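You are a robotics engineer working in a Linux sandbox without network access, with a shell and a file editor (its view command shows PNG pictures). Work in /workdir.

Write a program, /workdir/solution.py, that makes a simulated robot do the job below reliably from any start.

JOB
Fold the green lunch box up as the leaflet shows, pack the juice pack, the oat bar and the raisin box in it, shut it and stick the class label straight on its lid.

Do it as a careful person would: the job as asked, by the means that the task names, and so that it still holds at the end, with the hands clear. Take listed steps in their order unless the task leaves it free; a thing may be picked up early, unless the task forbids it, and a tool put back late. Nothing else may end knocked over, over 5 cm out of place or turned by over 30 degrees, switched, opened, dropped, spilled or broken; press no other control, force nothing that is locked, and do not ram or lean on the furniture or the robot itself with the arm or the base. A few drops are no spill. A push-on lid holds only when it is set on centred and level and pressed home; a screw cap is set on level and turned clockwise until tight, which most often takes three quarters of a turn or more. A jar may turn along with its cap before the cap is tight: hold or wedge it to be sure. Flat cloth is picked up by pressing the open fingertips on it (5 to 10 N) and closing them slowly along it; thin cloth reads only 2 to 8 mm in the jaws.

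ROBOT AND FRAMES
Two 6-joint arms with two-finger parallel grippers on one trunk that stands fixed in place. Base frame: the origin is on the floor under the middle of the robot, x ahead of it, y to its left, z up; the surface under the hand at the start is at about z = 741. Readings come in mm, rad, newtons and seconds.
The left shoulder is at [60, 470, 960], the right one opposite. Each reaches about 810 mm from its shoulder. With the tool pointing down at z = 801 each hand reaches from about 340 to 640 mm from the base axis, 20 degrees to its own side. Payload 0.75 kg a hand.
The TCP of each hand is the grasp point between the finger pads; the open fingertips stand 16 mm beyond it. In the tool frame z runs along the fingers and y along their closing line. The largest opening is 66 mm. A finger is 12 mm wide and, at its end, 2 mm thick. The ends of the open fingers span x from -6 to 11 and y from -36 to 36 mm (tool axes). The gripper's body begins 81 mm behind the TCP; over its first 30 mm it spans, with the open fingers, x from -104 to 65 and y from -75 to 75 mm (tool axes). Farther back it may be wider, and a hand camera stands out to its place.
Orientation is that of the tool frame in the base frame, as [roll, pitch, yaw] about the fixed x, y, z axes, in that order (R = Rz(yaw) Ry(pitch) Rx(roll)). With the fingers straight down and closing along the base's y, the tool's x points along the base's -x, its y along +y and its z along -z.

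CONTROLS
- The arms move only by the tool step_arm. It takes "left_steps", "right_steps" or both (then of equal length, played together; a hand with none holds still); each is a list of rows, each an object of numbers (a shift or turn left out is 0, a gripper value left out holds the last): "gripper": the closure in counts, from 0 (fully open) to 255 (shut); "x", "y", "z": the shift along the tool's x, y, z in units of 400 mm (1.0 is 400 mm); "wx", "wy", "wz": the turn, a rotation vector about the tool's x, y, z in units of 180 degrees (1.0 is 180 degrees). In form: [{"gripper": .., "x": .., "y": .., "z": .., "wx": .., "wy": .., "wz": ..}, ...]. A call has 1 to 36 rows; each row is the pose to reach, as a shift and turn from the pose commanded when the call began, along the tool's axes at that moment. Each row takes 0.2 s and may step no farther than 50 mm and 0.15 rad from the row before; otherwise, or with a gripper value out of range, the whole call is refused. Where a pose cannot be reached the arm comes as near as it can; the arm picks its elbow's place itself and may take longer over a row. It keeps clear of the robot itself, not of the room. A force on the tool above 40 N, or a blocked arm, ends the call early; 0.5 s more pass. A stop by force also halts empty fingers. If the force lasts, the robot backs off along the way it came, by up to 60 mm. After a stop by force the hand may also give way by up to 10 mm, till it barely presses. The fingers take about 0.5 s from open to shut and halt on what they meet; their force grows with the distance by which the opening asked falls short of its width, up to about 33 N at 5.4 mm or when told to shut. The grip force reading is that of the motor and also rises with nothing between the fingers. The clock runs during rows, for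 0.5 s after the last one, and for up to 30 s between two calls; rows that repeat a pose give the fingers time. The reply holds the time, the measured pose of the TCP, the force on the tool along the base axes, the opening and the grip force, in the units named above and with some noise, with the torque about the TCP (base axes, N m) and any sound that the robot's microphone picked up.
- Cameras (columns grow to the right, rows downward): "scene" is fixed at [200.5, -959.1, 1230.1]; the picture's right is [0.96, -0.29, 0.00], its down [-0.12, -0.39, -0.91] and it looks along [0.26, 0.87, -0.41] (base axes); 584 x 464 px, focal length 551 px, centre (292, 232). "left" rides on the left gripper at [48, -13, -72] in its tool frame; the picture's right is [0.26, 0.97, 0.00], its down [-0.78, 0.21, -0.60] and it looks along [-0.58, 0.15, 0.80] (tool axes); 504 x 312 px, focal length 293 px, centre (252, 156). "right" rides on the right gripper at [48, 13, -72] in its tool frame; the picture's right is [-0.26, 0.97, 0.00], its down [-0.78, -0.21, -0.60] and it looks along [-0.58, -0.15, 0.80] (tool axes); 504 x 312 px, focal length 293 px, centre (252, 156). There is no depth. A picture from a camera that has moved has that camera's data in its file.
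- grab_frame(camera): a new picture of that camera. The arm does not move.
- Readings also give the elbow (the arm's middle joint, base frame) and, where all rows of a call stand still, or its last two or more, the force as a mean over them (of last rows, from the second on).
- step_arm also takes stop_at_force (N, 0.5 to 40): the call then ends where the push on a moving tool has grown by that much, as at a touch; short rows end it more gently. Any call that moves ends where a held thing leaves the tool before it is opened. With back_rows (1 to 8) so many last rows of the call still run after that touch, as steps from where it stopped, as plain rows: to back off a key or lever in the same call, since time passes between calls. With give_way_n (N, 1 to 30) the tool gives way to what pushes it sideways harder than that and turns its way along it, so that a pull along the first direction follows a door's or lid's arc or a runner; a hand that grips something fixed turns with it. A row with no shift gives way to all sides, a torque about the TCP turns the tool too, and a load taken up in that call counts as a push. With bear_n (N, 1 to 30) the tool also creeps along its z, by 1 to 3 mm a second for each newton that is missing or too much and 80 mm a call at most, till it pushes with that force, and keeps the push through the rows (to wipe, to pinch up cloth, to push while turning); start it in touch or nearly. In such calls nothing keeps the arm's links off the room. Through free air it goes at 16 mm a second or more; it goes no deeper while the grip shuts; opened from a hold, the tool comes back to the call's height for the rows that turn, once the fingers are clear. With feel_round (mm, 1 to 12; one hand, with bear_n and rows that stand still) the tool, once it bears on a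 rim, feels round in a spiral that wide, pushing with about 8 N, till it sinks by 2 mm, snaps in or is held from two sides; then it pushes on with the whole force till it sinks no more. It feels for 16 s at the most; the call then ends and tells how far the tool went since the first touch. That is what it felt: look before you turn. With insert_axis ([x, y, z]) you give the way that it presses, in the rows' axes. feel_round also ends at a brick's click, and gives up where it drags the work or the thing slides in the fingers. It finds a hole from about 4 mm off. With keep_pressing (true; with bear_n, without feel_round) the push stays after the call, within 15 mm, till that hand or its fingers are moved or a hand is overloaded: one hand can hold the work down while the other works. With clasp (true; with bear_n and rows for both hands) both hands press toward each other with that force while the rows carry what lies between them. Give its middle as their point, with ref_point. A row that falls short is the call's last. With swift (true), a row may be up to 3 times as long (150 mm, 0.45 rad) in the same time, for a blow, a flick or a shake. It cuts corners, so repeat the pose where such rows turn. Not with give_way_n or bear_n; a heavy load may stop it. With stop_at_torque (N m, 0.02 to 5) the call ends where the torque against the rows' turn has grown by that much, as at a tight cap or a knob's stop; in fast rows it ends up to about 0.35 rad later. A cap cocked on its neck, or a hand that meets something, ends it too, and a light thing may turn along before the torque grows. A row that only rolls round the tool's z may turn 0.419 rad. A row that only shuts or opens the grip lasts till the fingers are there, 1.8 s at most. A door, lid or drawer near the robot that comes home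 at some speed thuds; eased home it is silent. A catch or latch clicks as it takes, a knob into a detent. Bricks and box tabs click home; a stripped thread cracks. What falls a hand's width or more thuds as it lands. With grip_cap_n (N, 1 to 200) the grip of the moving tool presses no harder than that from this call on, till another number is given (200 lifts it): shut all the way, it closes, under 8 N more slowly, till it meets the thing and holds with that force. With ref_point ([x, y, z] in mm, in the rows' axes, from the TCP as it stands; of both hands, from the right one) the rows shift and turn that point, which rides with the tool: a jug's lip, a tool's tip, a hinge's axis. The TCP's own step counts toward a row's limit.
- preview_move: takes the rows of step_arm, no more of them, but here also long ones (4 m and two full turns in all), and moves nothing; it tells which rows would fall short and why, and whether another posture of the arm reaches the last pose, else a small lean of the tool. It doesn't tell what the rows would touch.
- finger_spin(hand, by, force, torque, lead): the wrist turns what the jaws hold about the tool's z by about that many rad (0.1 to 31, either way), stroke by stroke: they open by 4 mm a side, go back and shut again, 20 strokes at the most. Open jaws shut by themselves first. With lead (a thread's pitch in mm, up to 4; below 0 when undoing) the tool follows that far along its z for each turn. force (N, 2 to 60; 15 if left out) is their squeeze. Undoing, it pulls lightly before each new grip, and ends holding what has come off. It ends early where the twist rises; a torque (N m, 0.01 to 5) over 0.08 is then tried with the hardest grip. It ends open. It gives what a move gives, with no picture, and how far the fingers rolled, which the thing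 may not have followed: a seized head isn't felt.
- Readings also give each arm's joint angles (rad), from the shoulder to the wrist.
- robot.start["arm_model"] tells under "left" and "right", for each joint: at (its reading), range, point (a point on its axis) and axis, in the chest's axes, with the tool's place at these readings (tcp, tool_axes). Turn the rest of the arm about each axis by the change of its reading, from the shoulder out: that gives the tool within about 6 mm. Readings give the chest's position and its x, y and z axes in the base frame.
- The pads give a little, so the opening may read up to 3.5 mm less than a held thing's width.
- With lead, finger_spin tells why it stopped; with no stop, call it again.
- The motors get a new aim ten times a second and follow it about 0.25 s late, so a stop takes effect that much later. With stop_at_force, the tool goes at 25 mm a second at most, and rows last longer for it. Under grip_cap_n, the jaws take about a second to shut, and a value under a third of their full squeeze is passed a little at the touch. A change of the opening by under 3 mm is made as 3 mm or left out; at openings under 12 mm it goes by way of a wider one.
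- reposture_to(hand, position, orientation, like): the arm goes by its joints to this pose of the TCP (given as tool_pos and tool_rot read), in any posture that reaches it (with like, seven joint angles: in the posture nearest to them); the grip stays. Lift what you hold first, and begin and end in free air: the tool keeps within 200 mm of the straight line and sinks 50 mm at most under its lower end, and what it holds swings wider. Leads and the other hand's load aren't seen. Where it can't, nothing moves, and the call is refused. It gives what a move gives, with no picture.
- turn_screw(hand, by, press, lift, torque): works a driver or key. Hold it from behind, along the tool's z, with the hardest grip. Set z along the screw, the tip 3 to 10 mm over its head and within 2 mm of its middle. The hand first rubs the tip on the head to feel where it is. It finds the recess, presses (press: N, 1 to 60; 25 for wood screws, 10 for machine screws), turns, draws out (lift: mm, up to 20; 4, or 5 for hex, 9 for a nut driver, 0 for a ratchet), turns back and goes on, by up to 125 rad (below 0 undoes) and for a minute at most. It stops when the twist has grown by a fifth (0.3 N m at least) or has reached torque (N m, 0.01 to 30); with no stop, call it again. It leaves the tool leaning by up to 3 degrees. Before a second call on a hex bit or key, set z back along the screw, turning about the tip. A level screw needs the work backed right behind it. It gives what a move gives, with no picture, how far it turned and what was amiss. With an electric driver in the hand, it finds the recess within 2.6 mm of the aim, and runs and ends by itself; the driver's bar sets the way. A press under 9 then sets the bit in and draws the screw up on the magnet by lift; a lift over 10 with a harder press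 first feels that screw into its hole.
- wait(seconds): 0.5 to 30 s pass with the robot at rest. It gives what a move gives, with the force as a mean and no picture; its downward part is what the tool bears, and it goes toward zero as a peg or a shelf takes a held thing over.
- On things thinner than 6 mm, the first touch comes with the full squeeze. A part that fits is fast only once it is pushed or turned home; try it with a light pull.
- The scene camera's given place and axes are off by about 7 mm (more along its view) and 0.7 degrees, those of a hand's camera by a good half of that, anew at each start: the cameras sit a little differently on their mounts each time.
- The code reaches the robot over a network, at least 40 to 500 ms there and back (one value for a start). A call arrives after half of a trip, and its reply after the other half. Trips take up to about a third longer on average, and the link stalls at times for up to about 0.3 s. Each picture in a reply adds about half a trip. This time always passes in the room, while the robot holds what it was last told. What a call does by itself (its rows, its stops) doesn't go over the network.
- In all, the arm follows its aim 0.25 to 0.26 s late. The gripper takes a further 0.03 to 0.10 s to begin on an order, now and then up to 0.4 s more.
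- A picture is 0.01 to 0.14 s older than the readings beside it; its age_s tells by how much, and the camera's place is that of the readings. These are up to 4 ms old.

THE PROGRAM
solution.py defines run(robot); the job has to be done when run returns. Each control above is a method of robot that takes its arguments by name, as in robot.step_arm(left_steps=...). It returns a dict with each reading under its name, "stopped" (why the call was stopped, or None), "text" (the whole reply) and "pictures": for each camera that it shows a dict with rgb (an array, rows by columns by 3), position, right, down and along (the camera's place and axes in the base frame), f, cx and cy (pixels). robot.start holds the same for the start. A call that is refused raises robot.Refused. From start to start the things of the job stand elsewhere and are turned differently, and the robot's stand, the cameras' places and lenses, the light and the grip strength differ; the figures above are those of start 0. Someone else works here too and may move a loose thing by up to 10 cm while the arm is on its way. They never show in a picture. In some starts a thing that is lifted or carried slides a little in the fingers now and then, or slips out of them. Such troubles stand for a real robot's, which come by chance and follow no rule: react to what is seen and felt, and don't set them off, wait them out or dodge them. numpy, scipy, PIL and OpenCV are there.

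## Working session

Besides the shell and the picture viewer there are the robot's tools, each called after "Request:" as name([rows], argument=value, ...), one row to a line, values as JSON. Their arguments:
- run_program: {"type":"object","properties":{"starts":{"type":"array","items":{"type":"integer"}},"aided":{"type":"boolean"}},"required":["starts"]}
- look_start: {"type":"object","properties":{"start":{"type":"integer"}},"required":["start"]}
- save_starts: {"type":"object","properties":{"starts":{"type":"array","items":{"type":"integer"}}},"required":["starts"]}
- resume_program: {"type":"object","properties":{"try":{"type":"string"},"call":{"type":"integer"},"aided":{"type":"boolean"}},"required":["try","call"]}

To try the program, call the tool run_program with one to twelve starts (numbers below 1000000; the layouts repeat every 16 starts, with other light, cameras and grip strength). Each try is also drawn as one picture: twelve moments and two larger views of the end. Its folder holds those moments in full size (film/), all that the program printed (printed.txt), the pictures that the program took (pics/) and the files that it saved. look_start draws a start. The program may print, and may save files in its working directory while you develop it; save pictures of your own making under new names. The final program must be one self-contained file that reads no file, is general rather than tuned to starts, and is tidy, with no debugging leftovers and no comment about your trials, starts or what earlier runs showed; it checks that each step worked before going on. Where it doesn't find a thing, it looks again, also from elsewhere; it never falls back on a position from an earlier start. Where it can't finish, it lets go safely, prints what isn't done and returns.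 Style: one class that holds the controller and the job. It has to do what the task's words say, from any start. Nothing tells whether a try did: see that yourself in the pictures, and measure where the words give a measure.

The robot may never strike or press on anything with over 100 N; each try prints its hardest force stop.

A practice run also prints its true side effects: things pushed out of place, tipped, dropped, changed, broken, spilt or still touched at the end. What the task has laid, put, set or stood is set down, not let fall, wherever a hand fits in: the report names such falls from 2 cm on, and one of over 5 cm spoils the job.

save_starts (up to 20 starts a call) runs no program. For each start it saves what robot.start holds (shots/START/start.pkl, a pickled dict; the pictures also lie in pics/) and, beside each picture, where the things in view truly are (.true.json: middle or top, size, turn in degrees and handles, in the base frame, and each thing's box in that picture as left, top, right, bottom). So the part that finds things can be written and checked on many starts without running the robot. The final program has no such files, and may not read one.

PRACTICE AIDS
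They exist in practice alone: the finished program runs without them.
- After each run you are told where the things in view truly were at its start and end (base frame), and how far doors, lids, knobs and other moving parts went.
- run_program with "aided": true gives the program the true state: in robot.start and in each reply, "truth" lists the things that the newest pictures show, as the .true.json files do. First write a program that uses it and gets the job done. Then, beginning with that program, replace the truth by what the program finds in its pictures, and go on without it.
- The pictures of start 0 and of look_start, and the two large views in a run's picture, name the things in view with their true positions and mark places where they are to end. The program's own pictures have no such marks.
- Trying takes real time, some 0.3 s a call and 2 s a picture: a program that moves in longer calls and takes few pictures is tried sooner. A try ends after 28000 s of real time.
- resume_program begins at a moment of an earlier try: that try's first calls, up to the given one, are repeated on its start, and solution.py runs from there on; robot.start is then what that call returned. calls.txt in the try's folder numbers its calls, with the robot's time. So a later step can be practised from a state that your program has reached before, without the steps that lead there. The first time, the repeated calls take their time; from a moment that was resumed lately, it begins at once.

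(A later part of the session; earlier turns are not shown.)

```bash
cd /workdir; ls; ls dev dev/src; wc -l dev/src/*; ls runs | tail -20
```

```text
dev
pics
runs
shots
solution.py
start0
dev:
build.py
core.py
dbg.py
det.py
ed.py
finds.py
fit0.py
fit1.py
fit2.py
fr.py
fr2.py
fr3.py
fr4.py
fr5.py
harness.py
hull.py
last_test.py
lay.py
lib0.py
lib1.py
lib2.py
mall.sh
mock.py
mont.py
o.sh
off.py
ov.py
pv.py
reobs.py
show.sh
src
src_v1
src_v2
src_v3
top.py

dev/src:
00_head.py
10_arm.py
20_world.py
30_sight.py
40_plan.py
50_survey.py
60_fold.py
70_pack.py
80_shut.py
90_label.py
95_job.py
   252 dev/src/00_head.py
   188 dev/src/10_arm.py
   118 dev/src/20_world.py
   270 dev/src/30_sight.py
   269 dev/src/40_plan.py
   195 dev/src/50_survey.py
   364 dev/src/60_fold.py
   162 dev/src/70_pack.py
    70 dev/src/80_shut.py
    89 dev/src/90_label.py
    48 dev/src/95_job.py
  2025 total
095_start7
096_start1
097_start1
098_start1
099_start4
100_start4
101_start1
101_start11
101_start13
101_start4
101_start5
101_start7
102_start13
103_start13
104_start13
105_start13
106_start13
107_start13
108_start4
109_start13
```

```bash
cd /workdir; cat dev/harness.py; cat dev/build.py; cat dev/o.sh; cat dev/ed.py
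```

```text
import builtins,pickle,base64,zlib,time,traceback
np.set_printoptions(precision=1,suppress=True,linewidth=220)
MOCK=None
_out=open('out.txt','w')
def print(*a): builtins.print(*[x[:150] if isinstance(x,str) and x.startswith('Setback') else x for x in a],file=_out,flush=True)
TN={'front':'front wall','back':'back wall','lid':'lid','flap':'tuck flap'}
for _s in SIDES:
    TN.update({f'{_s} front ear':f'{_s} front ear',f'{_s} back ear':f'{_s} back ear',f'{_s} outer':f'{_s} outer wall',f'{_s} top':f'{_s} wall top',f'{_s} inner':f'{_s} inner wall',f'{_s} wing':f'{_s} lid wing'})
def abbr(n): return ''.join(w[0] for w in n.split()) if ' ' in n else {'lid':'lid'}.get(n,n[:2])
class Spy:
    def __init__(s,r): s.r=r; s.start=r.start; s.Refused=r.Refused; s.n=0; s.truth={}; s.new={}; s.note(r.start); s.log=[]
    def note(s,L):
        s.new={t['name'].replace('green lunch box ',''):t for t in L.get('truth') or []}; s.truth.update(s.new)
    def __getattr__(s,name):
        def call(**k):
            L=getattr(s.r,name)(**k); s.n+=1; s.note(L)
            if name!='grab_frame':
                extra=[l for l in L['text'].split('\n') if not l.startswith(('left_','right_','t:','chest','left joints','right joints','stops so far'))]
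                if extra: print('  !',s.n,' '.join(extra).split(';')[0][:110])
            return L
        return call
KEEP=('aim','adrift','push','variant','command','friction','opening','hand','things','casts','state','covariance','load','workers','table','memory','clicks','done','tries','packed','middle','on_table')
class Dev(LunchBoxJob):
    verbose=0; cheat=False
    def __init__(s,robot):
        super().__init__(Spy(robot)); s.obs=[]; s.pics={}; s.ck={}; s.finds=[]
        if CKPT:
            d=pickle.loads(zlib.decompress(base64.b85decode(CKPT))); s.robot.n=d.pop('n'); s.robot.truth=d.pop('truth'); s.__dict__.update(d); s.load=None
    def mark(s,name):
        s.ck[name]=pickle.dumps(dict({k:getattr(s,k) for k in KEEP if hasattr(s,k) and k!='load'},n=s.robot.n,truth=s.robot.truth)); print('== MARK',name,s.robot.n,'t',s.reply['t'],'cpu',round(time.process_time()))
    def prepare(s,cam,pic):
        v=super().prepare(cam,pic); v.n=s.robot.n
        s.pics[v.n,cam]=dict(pic={k:x for k,x in pic.items() if k!='rgb'},reply={k:x for k,x in s.reply.items() if k not in('pictures','truth','text','arm_model')},truth=s.robot.new,state=s.state.copy())
        return v
    def brief(s,T=None):
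        T=s.robot.new if T is None else T; b=T.get('green lunch box'); o=''
        if b: o='d%s %.1f t%s '%(apply(inv(s.footing()),vec(*b['centre'])-1.5*Z),wrap(b['yaw']-s.state[YAW]),b['tilt'])
        return o+' '.join('%s=%.0f'%(abbr(n),T[t]['now']) for n,t in TN.items() if t in T and abs(T[t]['now']-s.angle(n))>1.5)
    def observe(s,views,doubts=None,*a,**k):
        s.obs.append(dict(views=[(v.n,v.camera) for v in views],doubts=doubts,a=a,k=k,state=s.state.copy(),cov=s.covariance.copy(),things=pickle.dumps({n:(t.body.corners,t.pose) for n,t in s.things.items()}),casts={c:[np.median(x,0)] if x else [] for c,x in s.casts.items()},truth=dict(s.robot.truth)))
        old=s.state.copy(); ok=super().observe(views,doubts,*a,**k); T={}
        for v in views: T.update(s.pics[v.n,v.camera]['truth'])
        s.obs[-1].update(after=s.state.copy(),seen=T,ok=ok)
        print('obs%d'%(len(s.obs)-1),views[-1].n,''.join(v.camera[0] for v in views),'ok' if ok else 'FAIL','%d/%d'%s.quality[::-1],'mv %.0f %.0f'%(norm((s.state-old)[:2]),(s.state-old)[YAW]),' '.join('%s:%.0f'%(abbr(n) if n!='floor' else 'tip',s.angle(n)) for n,p in s.panels.items() if abs(s.state-old)[p.index]>2),'|',s.brief(T))
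        if s.cheat:
            for n,t in TN.items():
                if t in T and abs(T[t]['now']-s.angle(n))>3: s.state[s.panels[n].index]=T[t]['now']
        return ok
    chunk=0
    def move(s,w,*a,**k):
        if s.chunk and len(w)>s.chunk+2:
            p=k.get('push',0); p0=s.push
            for i in range(0,len(w),s.chunk): s.move(w[i:i+s.chunk],*a,**dict(k,push=p and p0+(p-p0)*min(1,(i+s.chunk)/len(w))))
            return
        try: super().move(w,*a,**k)
        finally:
            if s.verbose:
                R=s.footing()[:3,:3]
                print('  mv',s.robot.n,'err',(apply(s.tool(),TIP)-apply(w[-1][0],TIP))@R,'F',(np.array(s.reply[s.hand+'_contact_force'])@R).round(),'w %.0f/%.1f %.0f'%(w[-1][1],s.width(),s.reply[s.hand+'_gripper_force']),'p%.0f'%s.push,*([np.int32(1000*(s.read_joints(s.hand)-s.aim[s.hand])),''.join('-0+'[int(round(f))+1] for f in s.friction[s.hand])] if s.verbose>1 else []))
            if s.trace: s.S('  >')
    trace=False; shown={}
    def S(s,tag,all=False):
        s.robot.grab_frame(camera='scene'); T=s.robot.truth; b=T['green lunch box']; o=[]
        for n,t in TN.items():
            if t in T and abs(T[t]['now']-s.shown.get(n,0))>1.5: o.append('%s=%.0f'%(abbr(n),T[t]['now'])); s.shown[n]=T[t]['now']
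        if s.handpics: s.robot.grab_frame(camera=s.hand)
        if o or tag!='  >': print(tag,s.robot.n,'t%.0f w%.1f p%.0f'%(s.reply['t'],s.width(),s.push),'box %.0f %.0f'%tuple(apply(inv(s.footing()),vec(*b['centre']))[:2]),round(wrap(b['yaw']-s.state[YAW])),b['tilt'],*o)
    def perform(s,*strokes,**k):
        def spy(st):
            if hasattr(st.act,'spied'): return st
            def act(legs,**v):
                d=s.state[:3]-SHOULDER[s.hand]
                print('DO',s.last,'t%.0f'%s.reply['t'],st.name.replace(' the ',' '),s.hand[0],*[x if isinstance(x,str) else np.int32(x[:2,3] if np.ndim(x)==2 else x) for x in v.values()],'@%.0f %.0f %.0f'%(*s.state[:2],wrap(s.state[YAW])),'r%.0f/%.0f'%(norm(d[:2]),wrap(s.state[YAW]-bearing(d))))
                if MOCK: MOCK.doing=st.name
                if st.name.split()[0] in s.watch: s.trace=True
                try: return st.act(legs,**v)
                finally:
                    s.trace=False
                    if st.name.split()[0] in('lift','fold','lock','shut','right'): s.S('  =')
                    if st.name.split()[0] in('pack','stick','press'): s.items()
            act.spied=1; return st._replace(act=act)
        return super().perform(*map(spy,strokes),**k)
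    def get_ready(s,*a):
        r=super().get_ready(*a)
        s.ck['s%d'%s.robot.n]=pickle.dumps(dict({k:getattr(s,k) for k in KEEP if hasattr(s,k) and k!='load'},n=s.robot.n,truth=s.robot.truth)); s.last=s.robot.n
        return r
    watch=(); caps=dict(lift=5,fold=3,lock=0,shut=1,pack=2,set=2,take=4,stick=1)
    def is_stuck(s):
        return s.setbacks>3 or any(c>s.caps.get(n.split()[0],99) for n,c in s.tries.items() if not (n.split()[0] in('lock','shut') and n.split()[2] in s.done))
    def T(s,r,chunk=0,hand=False):
        def act(legs,**v):
            s.trace=True; s.chunk=chunk; s.handpics=hand
            try: r.act(legs,**v)
            finally: s.trace=False; s.chunk=0; s.handpics=False
        return r._replace(act=act)
    handpics=False
    def items(s):
        if MOCK: return
        T=s.robot.truth; b=T['back wall']; yaw=bearing(b['axis']); yaw=s.state[YAW]+wrap(yaw-s.state[YAW],180)
        B=shift(vec(*b['centre'][:2],s.state[TABLE]))@turn(Z,yaw)@shift(-54*Y)
        print('  items',*['%s %s %.0f t%s;'%(n[:3],apply(inv(B),vec(*T[n]['centre'])).round(),wrap(T[n]['yaw']-yaw,180),T[n]['tilt']) for n in list(FOOD)+['class label'] if n in T and norm(vec(*T[n]['centre'])-B[:3,3])<120])
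    def find(s,view,name,near,reach):
        rec=dict(view=(view.n,view.camera),name=name,near=near,reach=reach,state=s.state.copy(),things=pickle.dumps({n:(t.body.corners,t.pose) for n,t in s.things.items()}),casts={c:[np.median(x,0)] if x else [] for c,x in s.casts.items()})
        ok=super().find(view,name,near,reach); t=s.pics[view.n,view.camera]['truth'].get({'feeder':'class label'}.get(name,name)); s.finds.append(dict(rec,truth=t))
        if t and view.camera!='scene':
            P=shift(vec(*t['centre']))@turn(Z,t['yaw']); D=inv(P)@s.things[name].pose if ok else None
            if not ok or s.lk<.75 or norm(D[:2,3])>15 or abs(wrap(bearing(D[:,0]),180))>4:
                print('find%d'%(len(s.finds)-1),view.n,name,reach,'%.2f'%s.lk,*([D[:3,3],round(wrap(bearing(D[:,0]),180))] if ok else ['FAIL']))
                if s.cheat and name in FOOD and (not ok or norm(D[:2,3])>9 or abs(wrap(bearing(D[:,0]),180))>8):
                    P[2,3]=s.state[TABLE]+FOOD[name][2]/2; s.things[name]=SimpleNamespace(body=solid(corners(*np.outer(FOOD[name],(-.5,.5)))),pose=P); ok=True
        return ok
    def glimpse(s,*a):
        r=super().glimpse(*a); s.lk=r[0]; return r
    lk=1
    def why(s,st,hand='left',chart=True):
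        make,variants,moving=st.plan,st.variants,st.moving
        R=np.arange(260,661,50); A=np.arange(-180,180,10); M=np.full((len(R),len(A)),-1.); PP=s.panel_poses()
        for v in variants:
            poses,_=s.course(make(**v)); B=[(b,p) for p in poses for b in [s.lens[hand]]+s.gripper]
            g={n:s.gap(B,apply(PP[n],s.panels[n].body.cloud)) for n in s.panels if n not in moving}; g['table']=min(apply(p,b.corners)[:,2].min() for b,p in B)-s.state[TABLE]
            bad={n:round(x) for n,x in g.items() if x<1}
            if bad: print(*v.values(),bad); continue
            mv=np.array([[s.footing(s.placed((60+r,SHOULDER[hand][1],a))) for a in A] for r in R])@inv(s.footing())
            for b in(1,-1): M=np.maximum(M,s.joint_room(s.inverse(hand,mv[:,:,None]@np.array(poses),b)))
        d=s.state[:3]-SHOULDER[hand]; print('    -180     -90      0        90   now r %.0f yaw %.0f'%(norm(d[:2]),wrap(s.state[YAW]-bearing(d))))
        for r,m in zip(R,M):
            if chart and m.max()>0: print(r,''.join('#' if x>.15 else '+' if x>0 else '.' for x in m))
    def check_things(s):
        T=s.robot.truth; o=''
        for n,t in s.things.items():
            k={'feeder':'class label'}.get(n,n)
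            if k in T: o+=' %s %s %.1f'%(n[:3],t.pose[:3,3]-T[k]['centre'],wrap(bearing(t.pose[:,0])-T[k]['yaw'],180))
        print('things',o)
    def angles(s,cam='scene'):
        s.snap(cam); T=s.robot.truth; print('   now',' '.join('%s=%.0f'%(abbr(n),T[t]['now']) for n,t in TN.items() if t in T and abs(T[t]['now'])>2))
def run(robot):
    j=Dev(robot)
    try: test(j)
    except Exception as e: print(*['%s:%d'%(f.name,f.lineno) for f in traceback.extract_tb(e.__traceback__)][1:],repr(e))
    finally:
        j.mark('end'); pickle.dump(dict(obs=j.obs,pics=j.pics,ck=j.ck,finds=j.finds),open('log.pkl','wb'))
# usage: build.py [try mark] < test.py
import sys,glob,pickle,base64,zlib
src=''.join(open(f).read() for f in sorted(glob.glob('/workdir/dev/src/*.py')))
ck=''
if len(sys.argv)>2:
    d=min(glob.glob(f'/workdir/runs/{sys.argv[1]}*'),key=len); b=pickle.load(open(d+'/log.pkl','rb'))['ck'][sys.argv[2]]
    ck=base64.b85encode(zlib.compress(b)).decode(); print('resume',d.split('/')[-1],pickle.loads(b)['n'])
t=sys.stdin.read(); open('/workdir/dev/last_test.py','w').write(t)
s=src+'\nCKPT=%r\n'%ck+open('/workdir/dev/harness.py').read()+t
compile(s,'s','exec'); open('/workdir/solution.py','w').write(s)
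#!/bin/bash
# o.sh [pattern-to-drop] : out.txt of the latest run(s)
n=$(ls /workdir/runs | sort | tail -1 | cut -d_ -f1)
for d in /workdir/runs/${n}_*; do echo "# $(basename $d)"; grep -Ev "${1:-^obs.* ok }" $d/out.txt | cut -c1-${W:-200} | head -${N:-70}; done
import re,glob
def F(n): return glob.glob(f'/workdir/dev/src/{n}*.py')[0]
def sub(n,a,b):
    s=open(F(n)).read(); assert s.count(a)==1,(s.count(a),a); open(F(n),'w').write(s.replace(a,b))
def put(n,text):
    "replace (or append) whole methods"
    for m in re.split(r'(?m)(?<!@staticmethod\n)^(?=    (?:@staticmethod|def ))',text.strip('\n')+'\n'):
        if not m.strip(): continue
        name=re.search(r'def (\w+)',m).group(1); m=m.rstrip('\n')+'\n\n'
        for f in sorted(glob.glob('/workdir/dev/src/*.py')):
            s=open(f).read(); k=find(name,s)
            if k: open(f,'w').write(s[:k.start()]+m+s[k.end():]); break
        else: open(F(n),'a').write(m)
def find(name,s): return re.search(r'(?ms)^(    @staticmethod\n)?    def %s\(.*?(?=^    (?:@|def |# ----)|^\S|\Z)'%name,s)
def drop(*names):
    for name in names:
        for f in glob.glob('/workdir/dev/src/*.py'):
            s=open(f).read(); k=find(name,s)
            if k: open(f,'w').write(s[:k.start()]+s[k.end():])
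if __name__=='__main__':
    import sys
    for name in sys.argv[1:]:
        for f in glob.glob('/workdir/dev/src/*.py'):
            k=find(name,open(f).read())
            if k: print(k.group(0),end='')
def rep(a,b):
    "replace unique text anywhere"
    hits=[f for f in glob.glob('/workdir/dev/src/*.py') if a in open(f).read()]
    assert len(hits)==1 and open(hits[0]).read().count(a)==1,(hits,a)
    s=open(hits[0]).read(); open(hits[0],'w').write(s.replace(a,b))
```

```bash
cd /workdir; cat dev/src/80_shut.py dev/src/90_label.py dev/src/95_job.py; cat dev/last_test.py; cat dev/mall.sh
```

```text
    # ---- Shutting ----

    def turning_wing(self, side, leans):
        """Like an ear, a wing is turned with the box pressed on the table. The more the hand leans, the later it meets the flap."""
        x, name = SIDES[side], f'{side} wing'

        def plan(peak, lean, flip):
            footing = self.footing()
            ways = self.there_and_back(
                lambda angle, lid, heel: footing @ turn(-x * Y, heel, vec(100 * x, 0, 130)) @ inv(footing) @ self.pose_of(name, {name: angle, 'lid': lid}),
                [(self.angle(name), self.angle('lid'), 0), (self.angle(name) + 15, 0, 3), (peak, 0, 4)], [(self.spring_back(peak), 0, 0)])
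            return self.grip_legs(name, (np.interp(lean, (0, 35), (130, 137)) * x, np.interp(lean, (30, 90), (196, 182))), 90 - x * lean, flip, *ways, depth=20)

        variants = [dict(peak=np.interp(variant['lean'], (0, 30, 45, 60, 90), (105, 132, 141, 146, 150)), **variant)
                    for variant in choices(lean=leans, flip=(1, -1))]
        return self.bending(name, plan, variants, [name, 'flap', 'lid'], push=12, early=True)

    def curling_flap(self):
        """Bends the flap forward and the lid back, also a lid that would not shut and has taken a set."""
        lid, flap = self.angle('lid'), self.angle('flap')
        back = max(lid - 48, -10)

        def plan(peak, lean, flip):
            ways = self.there_and_back(lambda lid, angle: self.pose_of('flap', {'lid': lid, 'flap': angle}),
                                       [(lid, min(flap, 90 - lid)), (back, peak)], [(max(lid - 22, 0), self.spring_back(peak))])
            return self.grip_legs('flap', (0.7 * lean, 271.3), 90 - lean, flip, *ways, depth=24)

        return self.bending('flap', plan, choices(peak=(90 - back,), lean=(0, 30, -30), flip=(1, -1)), push=6, early=True)

    def tucking(self):
        """One fingertip pushes the flap down; then the jaws straddle its crease and lead the lid down till the flap is inside.

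        The flap is bent no more than it must be, as only its spring against the front wall keeps the lid shut.
        """
        def plan(**place):
            def at(lid, *waypoint):
                return self.across('flap', base=self.pose_of('lid', {'lid': max(lid, self.angle('lid') + 2)}), **place)(*waypoint)

            def pushing(lid, angle, lean, opening):
                return at(lid, polar(34, angle) + polar(CARD / 2, angle - 90), lean, opening, INNER)

            def leading(lid, lean, opening):
                return at(lid, vec(-32, -CARD / 2), lean, opening, OUTER)

            return dict(enter=[at(10, vec(height, 10), -20, 56, INNER) for height in (80, 35)],
                        push=[pushing(*key) for key in ((10, max(self.angle('flap'), 60), -20, 56), (12, 88, -25, 56), (15, 108, -34, 50))],
                        lead=[leading(*key) for key in ((18, -36, 41), (26, -36, 41), (34, -36, 41), (44, -36, 41), (54, -36, 37), (61, -36, 37),
                                                        (68, -36, 37), (73, -55, 41), (77, -85, 41), (83, -95, 41), (90, -102, 41))],
                        leave=[at(90, vec(-32, -70), -90, 41, OUTER)])

        def act(legs, **_):
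            self.move(legs['enter'], stride=15)
            self.insist(legs['push'], stride=5, dwell=1)
            self.bear_down(legs['lead'], 10, stride=5, dwell=1)
            self.insist(legs['lead'][-1:], push=14)
            self.wait(SETTING_TIME)
            self.insist(legs['leave'], stride=10)
            self.state = self.bent({'flap': 90})
            self.expect({'lid': 90}, 2)
            if self.angle('lid') > 83:
                self.done.add('lid')

        return Stroke('shut the lid', plan, act, choices(along=(0,), pitch=(0, 20, -20), flip=(1, -1)), self.carried_by('lid'))

    def lid_strokes(self):
        """The strokes that can come next in shutting the box."""
        wings = [self.turning_wing(side, leans) for leans, enough in (((60, 48), 76), ((15, 30, 0), 40))
                 for side in SIDES if self.angle(f'{side} wing') < enough]
        return wings or [self.curling_flap() if self.angle('flap') < 38 or self.angle('lid') > 16 else self.tucking()]

    # ---- Labelling ----

    @staticmethod
    def hold_on_label(skew, flip, bend=0.0):
        """Where the fingertips hold the label, in its own frame: by the end that overhangs the feeder, which they bend up."""
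        return shift(vec(-15 * sin(skew), -28, 0)) @ turn(-X, bend) @ frame(ORIGIN, vec(sin(skew), cos(skew), 0), flip * Z)

    def peeling(self, hand, skew, flip):
        def plan(bend):
            def at(back, up, opening):
                way = vec(-back * sin(skew), -back * cos(skew), up)
                return self.at_tip(self.things['feeder'].pose @ shift(way) @ self.hold_on_label(skew, flip, bend), opening, -flip)

            under = 9 + 10 * sin(bend)
            wide = (under + 13) / cos(bend)
            return dict(enter=[at(30, 15, wide), at(26, -under, wide)], under=[at(0, -under, wide)], grip=[at(0, 0, 0)],
                        leave=[at(0, 8, 0), at(4, 30, 0), at(4, 30 + 70 * sin(bend), 0)])

        def act(legs, **_):
            self.move(legs['enter'], stride=12)
            self.settle(legs['enter'][-1], 2)
            self.move(legs['under'] + legs['grip'], stride=6, dwell=3)
            self.load = Load('label', block(vec(60, 80, 8)), shift(TIP) @ inv(self.hold_on_label(skew, flip)), lambda: self.sticking(hand, skew, flip))
            self.insist(legs['leave'], stride=6)

        return Stroke('take the label', plan, act, choices(bend=(18, 28, 38, 50)), touching=['feeder'], hands=[hand], subject='feeder')

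    def label_place(self, end):
        """Where the label goes, clear of the print on the lid."""
        return self.footing() @ shift(vec(13, 0, LID_TOP)) @ turn(Z, end)

    def sticking(self, hand, skew, flip):
        """The label's free end meets the lid first. Then the upper finger pins it while the lower one draws away from its glue."""
        def plan(end, bend):
            def at(back, up, opening, bend):
                pose, _ = self.at_tip(shift(vec(0, -back, up)) @ self.hold_on_label(skew, flip, bend), opening, -flip)
                lowest = self.cloud(self.finger_bodies(pose, opening))[:, 2].min()
                return self.label_place(end) @ shift(-min(lowest, 0) * Z) @ pose, opening

            drop = 68 * sin(bend)
            return dict(enter=[at(-10, drop + height, 0, bend) for height in (50, 15)],
                        lay=[at(-10, drop, 0, bend), at(-7, 16, 0, 42), at(-6, 9, 0, 60), at(-7, 9, 0, 75)],
                        rise=[at(-7, 8, 12, 82), at(-5, 2, 24, 90)],
                        peel=[at(back, 0, 27 + back, 92) for back in (-3, 18)],
                        leave=[at(18, height, 45, 92) for height in (15, 70)])

        def act(legs, **_):
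            self.move(legs['enter'], stride=12)
            self.insist(legs['lay'] + legs['rise'], stride=5, dwell=1)
            self.load = None
            self.done.add('label')
            self.insist(legs['peel'], stride=4, dwell=2, push=8)
            self.insist(legs['leave'], stride=10)

        return Stroke('stick the label on', plan, act, choices(bend=(28, 38), end=(0, 180)), hands=[hand])

    def smoothing(self):
        """Dabs the label down all over with both fingertips."""
        def plan(end, pitch):
            def at(y, height, opening):
                return self.at_tip(self.label_place(end) @ frame(vec(0, y, height), vec(0, sin(pitch), -cos(pitch)), X), opening)

            return dict(enter=[at(0, 70, 20)], dab=[at(y, height, opening) for y, opening in ((0, 20), (28, 40), (0, 40), (-28, 40)) for height in (20, 0, 20)],
                        leave=[at(0, 70, 40)])

        def act(legs, **_):
            self.move(legs['enter'])
            for above, on in zip(legs['dab'][::3], legs['dab'][1::3]):
                self.move([above, on], stride=12)
                self.move([on], push=10, dwell=4)
                self.move([above], stride=12)
            self.move(legs['leave'])
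            self.done.add('pressing')

        return Stroke('press the label down', plan, act, choices(pitch=(0, 25, 45), end=(0, 180)))

    def label(self):
        self.seek('feeder')
        ways = itertools.product(HANDS, (0, 25, -25, 45, -45, 60, -60), (1, -1))
        if not self.carry([(self.peeling(*way), self.sticking(*way)) for way in ways]):
            raise Setback('the label is out of reach')

    def label_skew(self):
        """Looks by how many degrees the label lies askew on the lid; None if it is not there."""
        view = self.look(apply(self.footing(), LID_TOP * Z), Z, 240)
        likeness, pose = self.glimpse(view, 'label', self.state[:3], 70)
        self.quality = likeness
        return wrap(bearing(pose[:, 0]) - self.state[YAW], 90) if likeness > 0.6 else None

    # ---- The job ----

    def let_go(self):
        """Opens the fingers where they are and draws them back."""
        tool, opening = self.tool(), min(self.width() + 20, OPEN)
        if self.load and self.load.name in FOOD:
            self.things[self.load.name] = SimpleNamespace(body=self.load.body, pose=shift(self.under(tool) + 15 * Z))
        self.load = None
        for way in (ORIGIN, 10 * Z - 30 * tool[:3, 2], 30 * Z - 70 * tool[:3, 2]):
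            with contextlib.suppress(Setback):
                self.move([(shift(way) @ tool, opening)], stride=15, dwell=2, grip_cap_n=FULL_GRIP)

    def steps(self):
        """The parts of the job: what each is, a test whether it is done, and what takes it further."""
        yield 'finding the things', lambda: self.table is not None, self.survey
        yield 'folding the box', lambda: self.done >= set(SIDES), self.fold
        for name in FOOD:
            yield f'packing the {name}', partial(self.packed.__contains__, name), partial(self.pack, name)
        yield 'shutting the lid', lambda: 'lid' in self.done, lambda: self.perform(*self.lid_strokes())
        yield 'sticking the label on', lambda: 'label' in self.done, self.label
        yield 'pressing the label down', lambda: 'pressing' in self.done, lambda: self.perform(self.smoothing())

    def run(self):
        while self.open_steps() and not self.is_stuck():
            what, advance = self.open_steps()[0]
            try:
                advance()
            except Setback as setback:
                print(f'Setback in {what}: {setback}')
                self.setbacks += 1
                with contextlib.suppress(Setback):
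                    self.recover(setback)
        with contextlib.suppress(Setback):
            self.park(self.hand)
        for what, _ in self.open_steps():
            print('Not done:', what)

    def fold(self):
        if 'room' not in self.done and norm((self.middle - SHOULDER[self.nearest_hand(self.middle)])[:2]) > 500:
            self.make_room()
        self.perform(*self.tray_strokes())

    def open_steps(self):
        return [(what, advance) for what, is_done, advance in self.steps() if not is_done()]

    def is_stuck(self):
        return self.setbacks > 15 or any(count > 8 for name, count in self.tries.items() if not name.endswith(('box', 'table')))

def test(j):
    j.watch=('lock','right'); j.verbose=1
    j.perform(j.rolling('left')._replace(after=None))
#!/bin/bash
# all stands on the mock; strokes/slides/asides
cd /workdir; cp solution.py /tmp/sol_mock.py; export SOL=/tmp/sol_mock.py; A=${@:-$(seq 0 15) 18 34 21 22 23 40 26 42 27 44 45 30 46 31}
printf '%s\n' $A | xargs -P2 -I{} sh -c 'OMP_NUM_THREADS=1 OPENBLAS_NUM_THREADS=1 python dev/mock.py {} > /tmp/mo_{}.txt 2>&1'
for i in $A; do f=/tmp/mo_$i.txt; echo -n "$i:$(grep -c ^DO $f)/$(grep -Ec 'slide box|drag box' $f)/$(grep -c 'DO.*aside' $f)$(grep -Eo '[A-Za-z]*(Setback|Error)\(.*' $f | tail -1) "; done; echo
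```

```bash
cd /workdir; cat dev/src/40_plan.py
```

```text
    # ---- Planning ----

    def obstacles(self, hand, without=(), other_posture=None):
        """Points on everything but the box and this arm."""
        other = HANDS[hand == 'left']
        other_arm = self.arm_bodies(other, self.posture(other) if other_posture is None else other_posture, OPEN)
        return self.cloud(self.room_bodies(without) + other_arm + [(self.pedestal, shift(SHOULDER[hand]))])

    def clearance(self, hand, q, opening, points):
        """How far the arm, with what it carries, keeps from the points, the table and itself."""
        bodies = self.arm_bodies(hand, q, opening)
        lowest = min(apply(pose, body.corners)[:, 2].min() for body, pose in bodies)
        return min(lowest - self.state[TABLE], self.gap(bodies, points), self.gap(bodies[4:6], self.cloud(bodies[3:4])) + 5)

    def joint_rows(self, hand, start, goal):
        """Postures from start to goal, near enough to each other to be rows."""
        poses = [self.forward(hand, q) for q in np.linspace(start, goal, 9)]
        need = max(max(norm(b[:3, 3] - a[:3, 3]) / 34, norm(turn_between(a, b)) / 6.2) for a, b in zip(poses, poses[1:]))
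        return np.linspace(start, goal, int(max(8 * need, np.abs(goal - start).max() / 0.25)) + 2)[1:]

    def route(self, hand, goal, opening):
        """A clear way to a posture, through raised postures if need be."""
        start = self.aim[hand] + self.offsets(hand)
        points = np.vstack([self.obstacles(hand), self.cloud(self.box_bodies())])
        ends = [self.clearance(hand, q, opening, points) - 2 for q in (start, goal)]
        for attempt in range(60):
            vias = [q - min(0.15 * attempt, 0.6) * vec(0, 1, 0, 0, 0, 0) + (attempt > 4) * self.random.normal(0, 0.2, 6)
                    for q in (start, goal)]
            if attempt > 4:
                vias = [q + (via - q) * self.random.uniform(0.3, 1.3) for q, via in zip((start, goal), vias)]
            stops = [start] + [np.clip(via, JOINT_LOW, JOINT_HIGH) for via in vias if attempt] + [goal]
            qs = np.vstack([self.joint_rows(hand, a, b) for a, b in zip(stops, stops[1:])])
            if all(self.clearance(hand, qs[i], opening, points) > min(18, ends[0] + 3 * i, ends[1] + 3 * max(len(qs) - 2 - i, 0))
                   for i in self.random.permutation(len(qs))):
                return qs
        raise Setback('there is no clear way for the arm')

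    def travel(self, hand, goal, opening=OPEN):
        """Takes a hand to a true posture and makes it the working hand."""
        if hand != self.hand:
            self.park(self.hand)
        opening = self.opening[hand] if self.load else opening
        qs = self.route(hand, goal, opening) - self.offsets(hand)
        self.hand = hand
        self.drive(hand, qs, [opening] * len(qs))
        if hand in self.adrift or np.abs(self.read_joints(hand) - qs[-1]).max() > 0.2:
            self.reposture(hand, qs[-1])

    def park(self, hand):
        if np.abs(self.posture(hand) - PARKED).max() > 0.15:
            self.hand = hand
            self.travel(hand, PARKED, OPEN)

    def look(self, target, toward=Z, distance=210.0, insist=4.0, hand=None, roll=None):
        """A hand camera's picture of the target, from as near to the given side as is handy."""
        hand = hand or self.hand
        sides = [unit(toward)] + [vec(cos(a) * cos(e), sin(a) * cos(e), sin(e)) for e in (78, 60, 42) for a in range(0, 360, 30)]
        cameras = np.array([frame(target + distance * side, -side, vec(1, 0.1, 0.01)) @ turn(Z, spin)
                            for side in sides for spin in range(0, 360, 30)])
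        qs = self.inverse(hand, cameras @ inv(MOUNT[hand]), 1)
        cost = norm(qs - self.posture(hand), axis=1) + insist * norm(cameras[:, :3, 2] + unit(toward), axis=1)
        if roll is not None:
            cost += 2 * np.abs(qs[:, 5] - roll)
        points = np.vstack([self.obstacles(hand), self.cloud(self.box_bodies())])
        for i in np.argsort(cost):
            if self.joint_room(qs[i:i + 1]) > 0 and self.clearance(hand, qs[i], OPEN, points) > 22:
                self.travel(hand, qs[i], OPEN)
                return self.snap(hand)
        raise Setback('there is no place to look from')

    @staticmethod
    def at_tip(pose, opening, finger=0):
        """The waypoint that puts the tip of a finger (-1 or 1), or the point between the tips, at a pose."""
        return pose @ shift(-TIP - finger * opening / 2 * Y), opening

    def stroke_is_clear(self, hand, qs, openings, things, panels):
        """The whole hand keeps off the things; all but the fingers keeps off the table and these panels."""
        return all(self.gap(self.arm_bodies(hand, qs[i], openings[i]), things) > 7 and self.clearance(hand, qs[i], None, panels) > 0.5
                   for i in self.random.permutation(len(qs)))

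    def review(self, doubts=None, slide=6.0):
        """Looks what a stroke has done to the box, from more sides if the first look shows too little."""
        self.loosen(slide, 3.0)
        views = [self.snap(self.hand)]
        for attempt, side in enumerate((None, 60, -60, 20, -100, 100)):
            if attempt == 3:
                self.park(self.hand)
                self.find_box([self.snap('scene')])
            if attempt:
                middle = self.cloud(self.box_bodies()).mean(0)
                views.append(self.look(middle, apply(turn(Z, self.state[YAW] + side), vec(0, -0.7, 1)), 300))
            some = [self.snap('scene')] + views[-2:]
            if (attempt > 1 or sum(self.agreement(view, self.state, self.panels)[0] for view in some) > 100) and self.observe(some, doubts):
                return
        raise Setback('the box cannot be made out')

    def course(self, legs):
        """The poses and openings of a whole stroke, in coarse steps."""
        waypoints = sum(legs.values(), [])
        return self.rows(waypoints[:1] + waypoints, swing=12)

    def placed(self, place):
        """The estimate with the box at another place (x, y, yaw)."""
        state = self.state.copy()
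        state[PLACE] = place
        return state

    def choose(self, stroke, margin=0.0):
        """The stroke with a hand, a first posture and a variant that make it; None if there are none."""
        if self.overlap(self.footing()[None], stroke.support)[0] < -10 or self.gap(self.room_bodies(), apply(self.footing(), stroke.swept)) < 4:
            return None
        panels = self.cloud(self.box_bodies(without=stroke.moving))
        options = []
        for rank, variant in enumerate(stroke.variants):
            poses, openings = self.course(stroke.plan(**variant))
            for hand, bend in itertools.product(self.hands_for(stroke), (1, -1)):
                qs = self.inverse(hand, poses, bend)
                room = self.joint_room(qs)
                if room > margin:
                    cost = 0.2 * rank / len(stroke.variants) - min(room, 0.25) + 0.01 * norm(qs[0] - self.posture(hand))
                    options.append((cost, hand, qs, openings, variant))
        for _, hand, qs, openings, variant in sorted(options, key=lambda option: option[0]):
            if self.stroke_is_clear(hand, qs, openings, self.obstacles(hand, stroke.touching, PARKED), panels):
                return (stroke, hand, qs[0], variant) if not stroke.after or self.choose(stroke.after) else None
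        return None

    def perform(self, *strokes, may_shift=True):
        """Makes one of the strokes, once the hand has seen from close by that its subject is still there."""
        for _ in range(5):
            stroke, hand, q, variant = self.get_ready(strokes, may_shift)
            if stroke.after:
                self.perform(stroke.after, may_shift=False)
                return self.perform(stroke._replace(after=None), may_shift=False)
            planned, opening = stroke.plan(**variant)['enter'][0]
            self.travel(hand, q, opening)
            if self.recheck(stroke.subject):
                legs = stroke.plan(**variant)
                if norm(legs['enter'][0][0][:3, 3] - planned[:3, 3]) < 15:
                    self.tries[stroke.name] += 1
                    return stroke.act(legs, **variant)
        raise Setback(f'nothing stays in sight to {strokes[0].name}')

    def overlap(self, poses, points):
        """For each pose of the points, how far they lie within the part of the table that is known."""
        moved = poses[:, :2] @ np.insert(points, 3, 1, axis=1).T
        return -(self.table[:, :2] @ moved + self.table[:, 2:]).max((1, 2))

    def room_map(self, without=()):
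        """Gives a function that tells for many moves of some points roughly how far they keep from the things."""
        corner, free = vec(-400, -800, self.state[TABLE] - 4), np.ones((180, 250, 40), bool)

        def cells(moves, points):
            moved = np.float32(moves[:, :3] / 8) @ np.float32(np.insert(points, 3, 1, axis=1).T)
            return tuple(np.clip(np.int32(moved[:, i] - corner[i] / 8), 0, size - 1) for i, size in enumerate(free.shape))

        stand = [(self.pedestal, shift(shoulder)) for shoulder in SHOULDER.values()]
        free[cells(np.eye(4)[None], self.cloud(self.room_bodies(without) + stand))] = False
        distance = 8 * distance_transform_edt(free)
        return lambda moves, points: distance[cells(moves, points)].min(1)

    def scope(self, stroke, moves, distance, only=None):
        """For each way to make a stroke (or only one leg): its joint room and first posture after each move of the box."""
        panels = self.cloud(self.box_bodies(without=stroke.moving))
        supported = (self.overlap(moves @ self.footing(), stroke.support) > 0) & (distance(moves @ self.footing(), stroke.swept) > 14)
        for variant, hand in itertools.product(stroke.variants, self.hands_for(stroke)):
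            poses, openings = self.course({name: leg for name, leg in stroke.plan(**variant).items() if only in (None, name)})
            bodies = [body for pose in poses for body in self.hand_bodies(hand, pose)]
            clear = min(self.gap(bodies, panels, 2), self.cloud(bodies)[:, 2].min() - self.state[TABLE]) > 1
            bodies += [body for waypoint in zip(poses, openings) for body in self.finger_bodies(*waypoint)]
            swept = thinned(self.cloud(bodies), 22)
            least = distance(np.eye(4)[None], swept)[0]
            if least > 19 or not self.choose(stroke._replace(variants=[variant], hands=[hand])):
                least = 19
            for bend in (1, -1):
                first = self.inverse(hand, moves @ poses[0], bend)
                room = self.joint_room(first[:, None]) * supported * clear
                for some in poses[::5] + [np.array(poses)]:
                    room[room > 0] = self.joint_room(self.inverse(hand, moves[room > 0, None] @ some, bend))
                room[room > 0] *= distance(moves[room > 0], swept) >= max(least, 1)
                yield room, first

    def make_way(self, strokes):
        """Slides the box toward the nearest place where one of the strokes can be made, as far as one grip goes."""
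        state, distance = self.state, self.room_map()
        span, turns = (40, 1) if 'lid' in self.done else (14, 36)
        cells = corners(range(2 * span + 1), range(2 * span + 1), range(turns))
        places = state[PLACE] + (cells - (span, span, 0)) * (20, 20, 10)
        moves = standing(places, state[TABLE]) @ inv(self.footing())
        leeway = np.minimum(distance(moves, thinned(self.cloud(self.box_bodies()), 18)),
                            self.overlap(moves @ self.footing(), self.panels['floor'].body.corners) + 30)
        here = (cells == (span, span, 0)).all(1)
        free = leeway >= min(leeway[here][0], 15)
        cells, places, moves, here, cramp = cells[free], places[free], moves[free], here[free], np.maximum(40 - leeway[free], 0)
        graph, layers = self.slide_graph(cells, moves, cramp, distance)
        count, (cost, previous) = len(cells), csgraph.dijkstra(graph, True, here.argmax(), True)
        rooms = np.array([np.max([room for room, _ in self.scope(stroke, moves, distance)], 0) for stroke in strokes]).clip(0, 0.25)
        stretch = np.min([norm(places[:, :2] - shoulder[:2], axis=1) for shoulder in SHOULDER.values()], 0).clip(440)
        cost = np.where((rooms.max(0) > 0.05) & ~here, cost[:count] + 5 * cramp + 3 * stretch - 1500 * rooms.sum(0), np.inf)
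        for _ in range(25):
            path = [cost.argmin()]
            if np.isinf(cost[path[0]]):
                break
            self.state = self.placed(places[path[0]])
            possible = any(self.choose(stroke, 0.04) for stroke in strokes)
            self.state = state
            cost[np.abs(cells - cells[path[0]]).max(1) <= 1] = np.inf
            while previous[path[0]] >= 0:
                path.insert(0, previous[path[0]])
            held = np.array(list(itertools.takewhile(lambda node: node >= count, path[1:])))
            slide = layers[held[0] // count](places[held % count])
            if possible and self.choose(slide):
                self.perform(slide, may_shift=False)
                return True
        return False

    def expect(self, angles, spread=40, slide=12):
        """Looks how near some creases have come to the angles that a stroke should have left them at."""
        self.state = self.bent(angles)
        self.review({name: angle + spread for name, angle in angles.items()}, slide)

    def slide_graph(self, cells, moves, cramp, distance):
        """The efforts of sliding the box between cells: one layer of nodes for the box let go, and one for each grip on it."""
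        pairs = cKDTree(cells, boxsize=(99, 99, 36)).query_pairs(1.8, output_type='ndarray')
        a, b = np.vstack([pairs, pairs[:, ::-1]]).T
        effort = norm(wrap(cells[a] - cells[b], 36), axis=1) * (10 + cramp[a] + cramp[b])
        layers, links = [None], []
        for way in (self.sliding, self.dragging):
            stroke = way(self.state[PLACE][None])
            for (start, _), (room, posture) in zip(self.scope(stroke, moves, distance), self.scope(stroke, moves, distance, 'leave')):
                taken, held, base = np.flatnonzero(start > 0.03), np.flatnonzero(room > 0.03), len(layers) * len(cells)
                follows = (np.minimum(room[a], room[b]) > 0.03) & (np.abs(posture[a] - posture[b]).max(1) < 0.5)
                follows &= (cells[a, 2] == cells[b, 2]) | (way == self.sliding)
                links += [np.c_[a + base, b + base, effort][follows], np.c_[taken, taken + base, 400 - 200 * start[taken]],
                          np.c_[held + base, held, np.ones(len(held))]]
                layers.append(way)
        *ends, efforts = np.vstack(links).T
        return csr_matrix((efforts, np.int32(ends)), [len(layers) * len(cells)] * 2), layers

    def hands_for(self, stroke):
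        return [hand for hand in stroke.hands if hand in self.workers or len(stroke.hands) == 1]

    def get_ready(self, strokes, may_shift=True):
        """Chooses the first of the strokes that is within reach, sliding the box till there is one."""
        for _ in range(8):
            choice = next(filter(None, map(self.choose, strokes)), None)
            if choice:
                return choice
            if not may_shift:
                break
            if not self.make_way(strokes):
                if 'room' in self.done:
                    raise Setback(f'there is no room to {strokes[0].name}')
                self.make_room()
                return self.get_ready(strokes)
        raise Setback(f'the hand cannot get there to {strokes[0].name}')

    def recheck(self, subject):
        """Looks whether the box or another thing is still there; if not, finds it anew and returns False."""
        if subject == 'box':
            self.loosen(1.0, 0.5)
            if self.observe([self.snap('scene'), self.snap(self.hand)], scales=(2.5, 1, 1)):
                return True
            self.review()
        elif subject is None or self.find(self.snap(self.hand), subject, np.r_[self.things[subject].pose[:2, 3], self.state[TABLE]], 50):
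            return True
        else:
            self.seek(subject)
        return False
```

```bash
cd /workdir; sed -i 's/caps=dict(lift=5,fold=3,lock=0,shut=1,pack=2,set=2,take=4,stick=1)/caps=dict(lift=5,fold=5,lock=0,shut=2,pack=3,set=3,take=5,stick=1,clear=3)/' dev/harness.py; python3 dev/build.py 101_start4 s828 <<'E'
def test(j):
    j.watch=('shut',)
    j.state=j.bent(j.locked_creases()); j.review({'lid':92})
    for i in range(4):
        if 'lid' in j.done: break
        j.perform(*j.lid_strokes())
E
grep -n "^DO" runs/101_start4/out.txt | tail -8
```

```text
resume 101_start4 828
225:DO 697 t1455 fold left wing r 118 15 1 @391 -187 142 r435/101
229:DO 710 t1488 fold right wing r 118 15 -1 @389 -191 142 r431/102
233:DO 723 t1530 slide box r [90 90] 28 0 -1 @386 -191 143 r429/102
238:DO 740 t1554 fold left wing r 142 48 1 @388 -251 -138 r394/-172
242:DO 753 t1587 fold right wing r 146 60 1 @388 -252 -137 r394/-171
246:DO 766 t1621 fold flap r 100 -10 0 1 @393 -249 -143 r399/-177
250:DO 779 t1652 shut lid r 0 0 1 @397 -251 -145 r402/-178
273:DO 828 t1704 shut lid r 0 0 1 @397 -246 -146 r405/180
```

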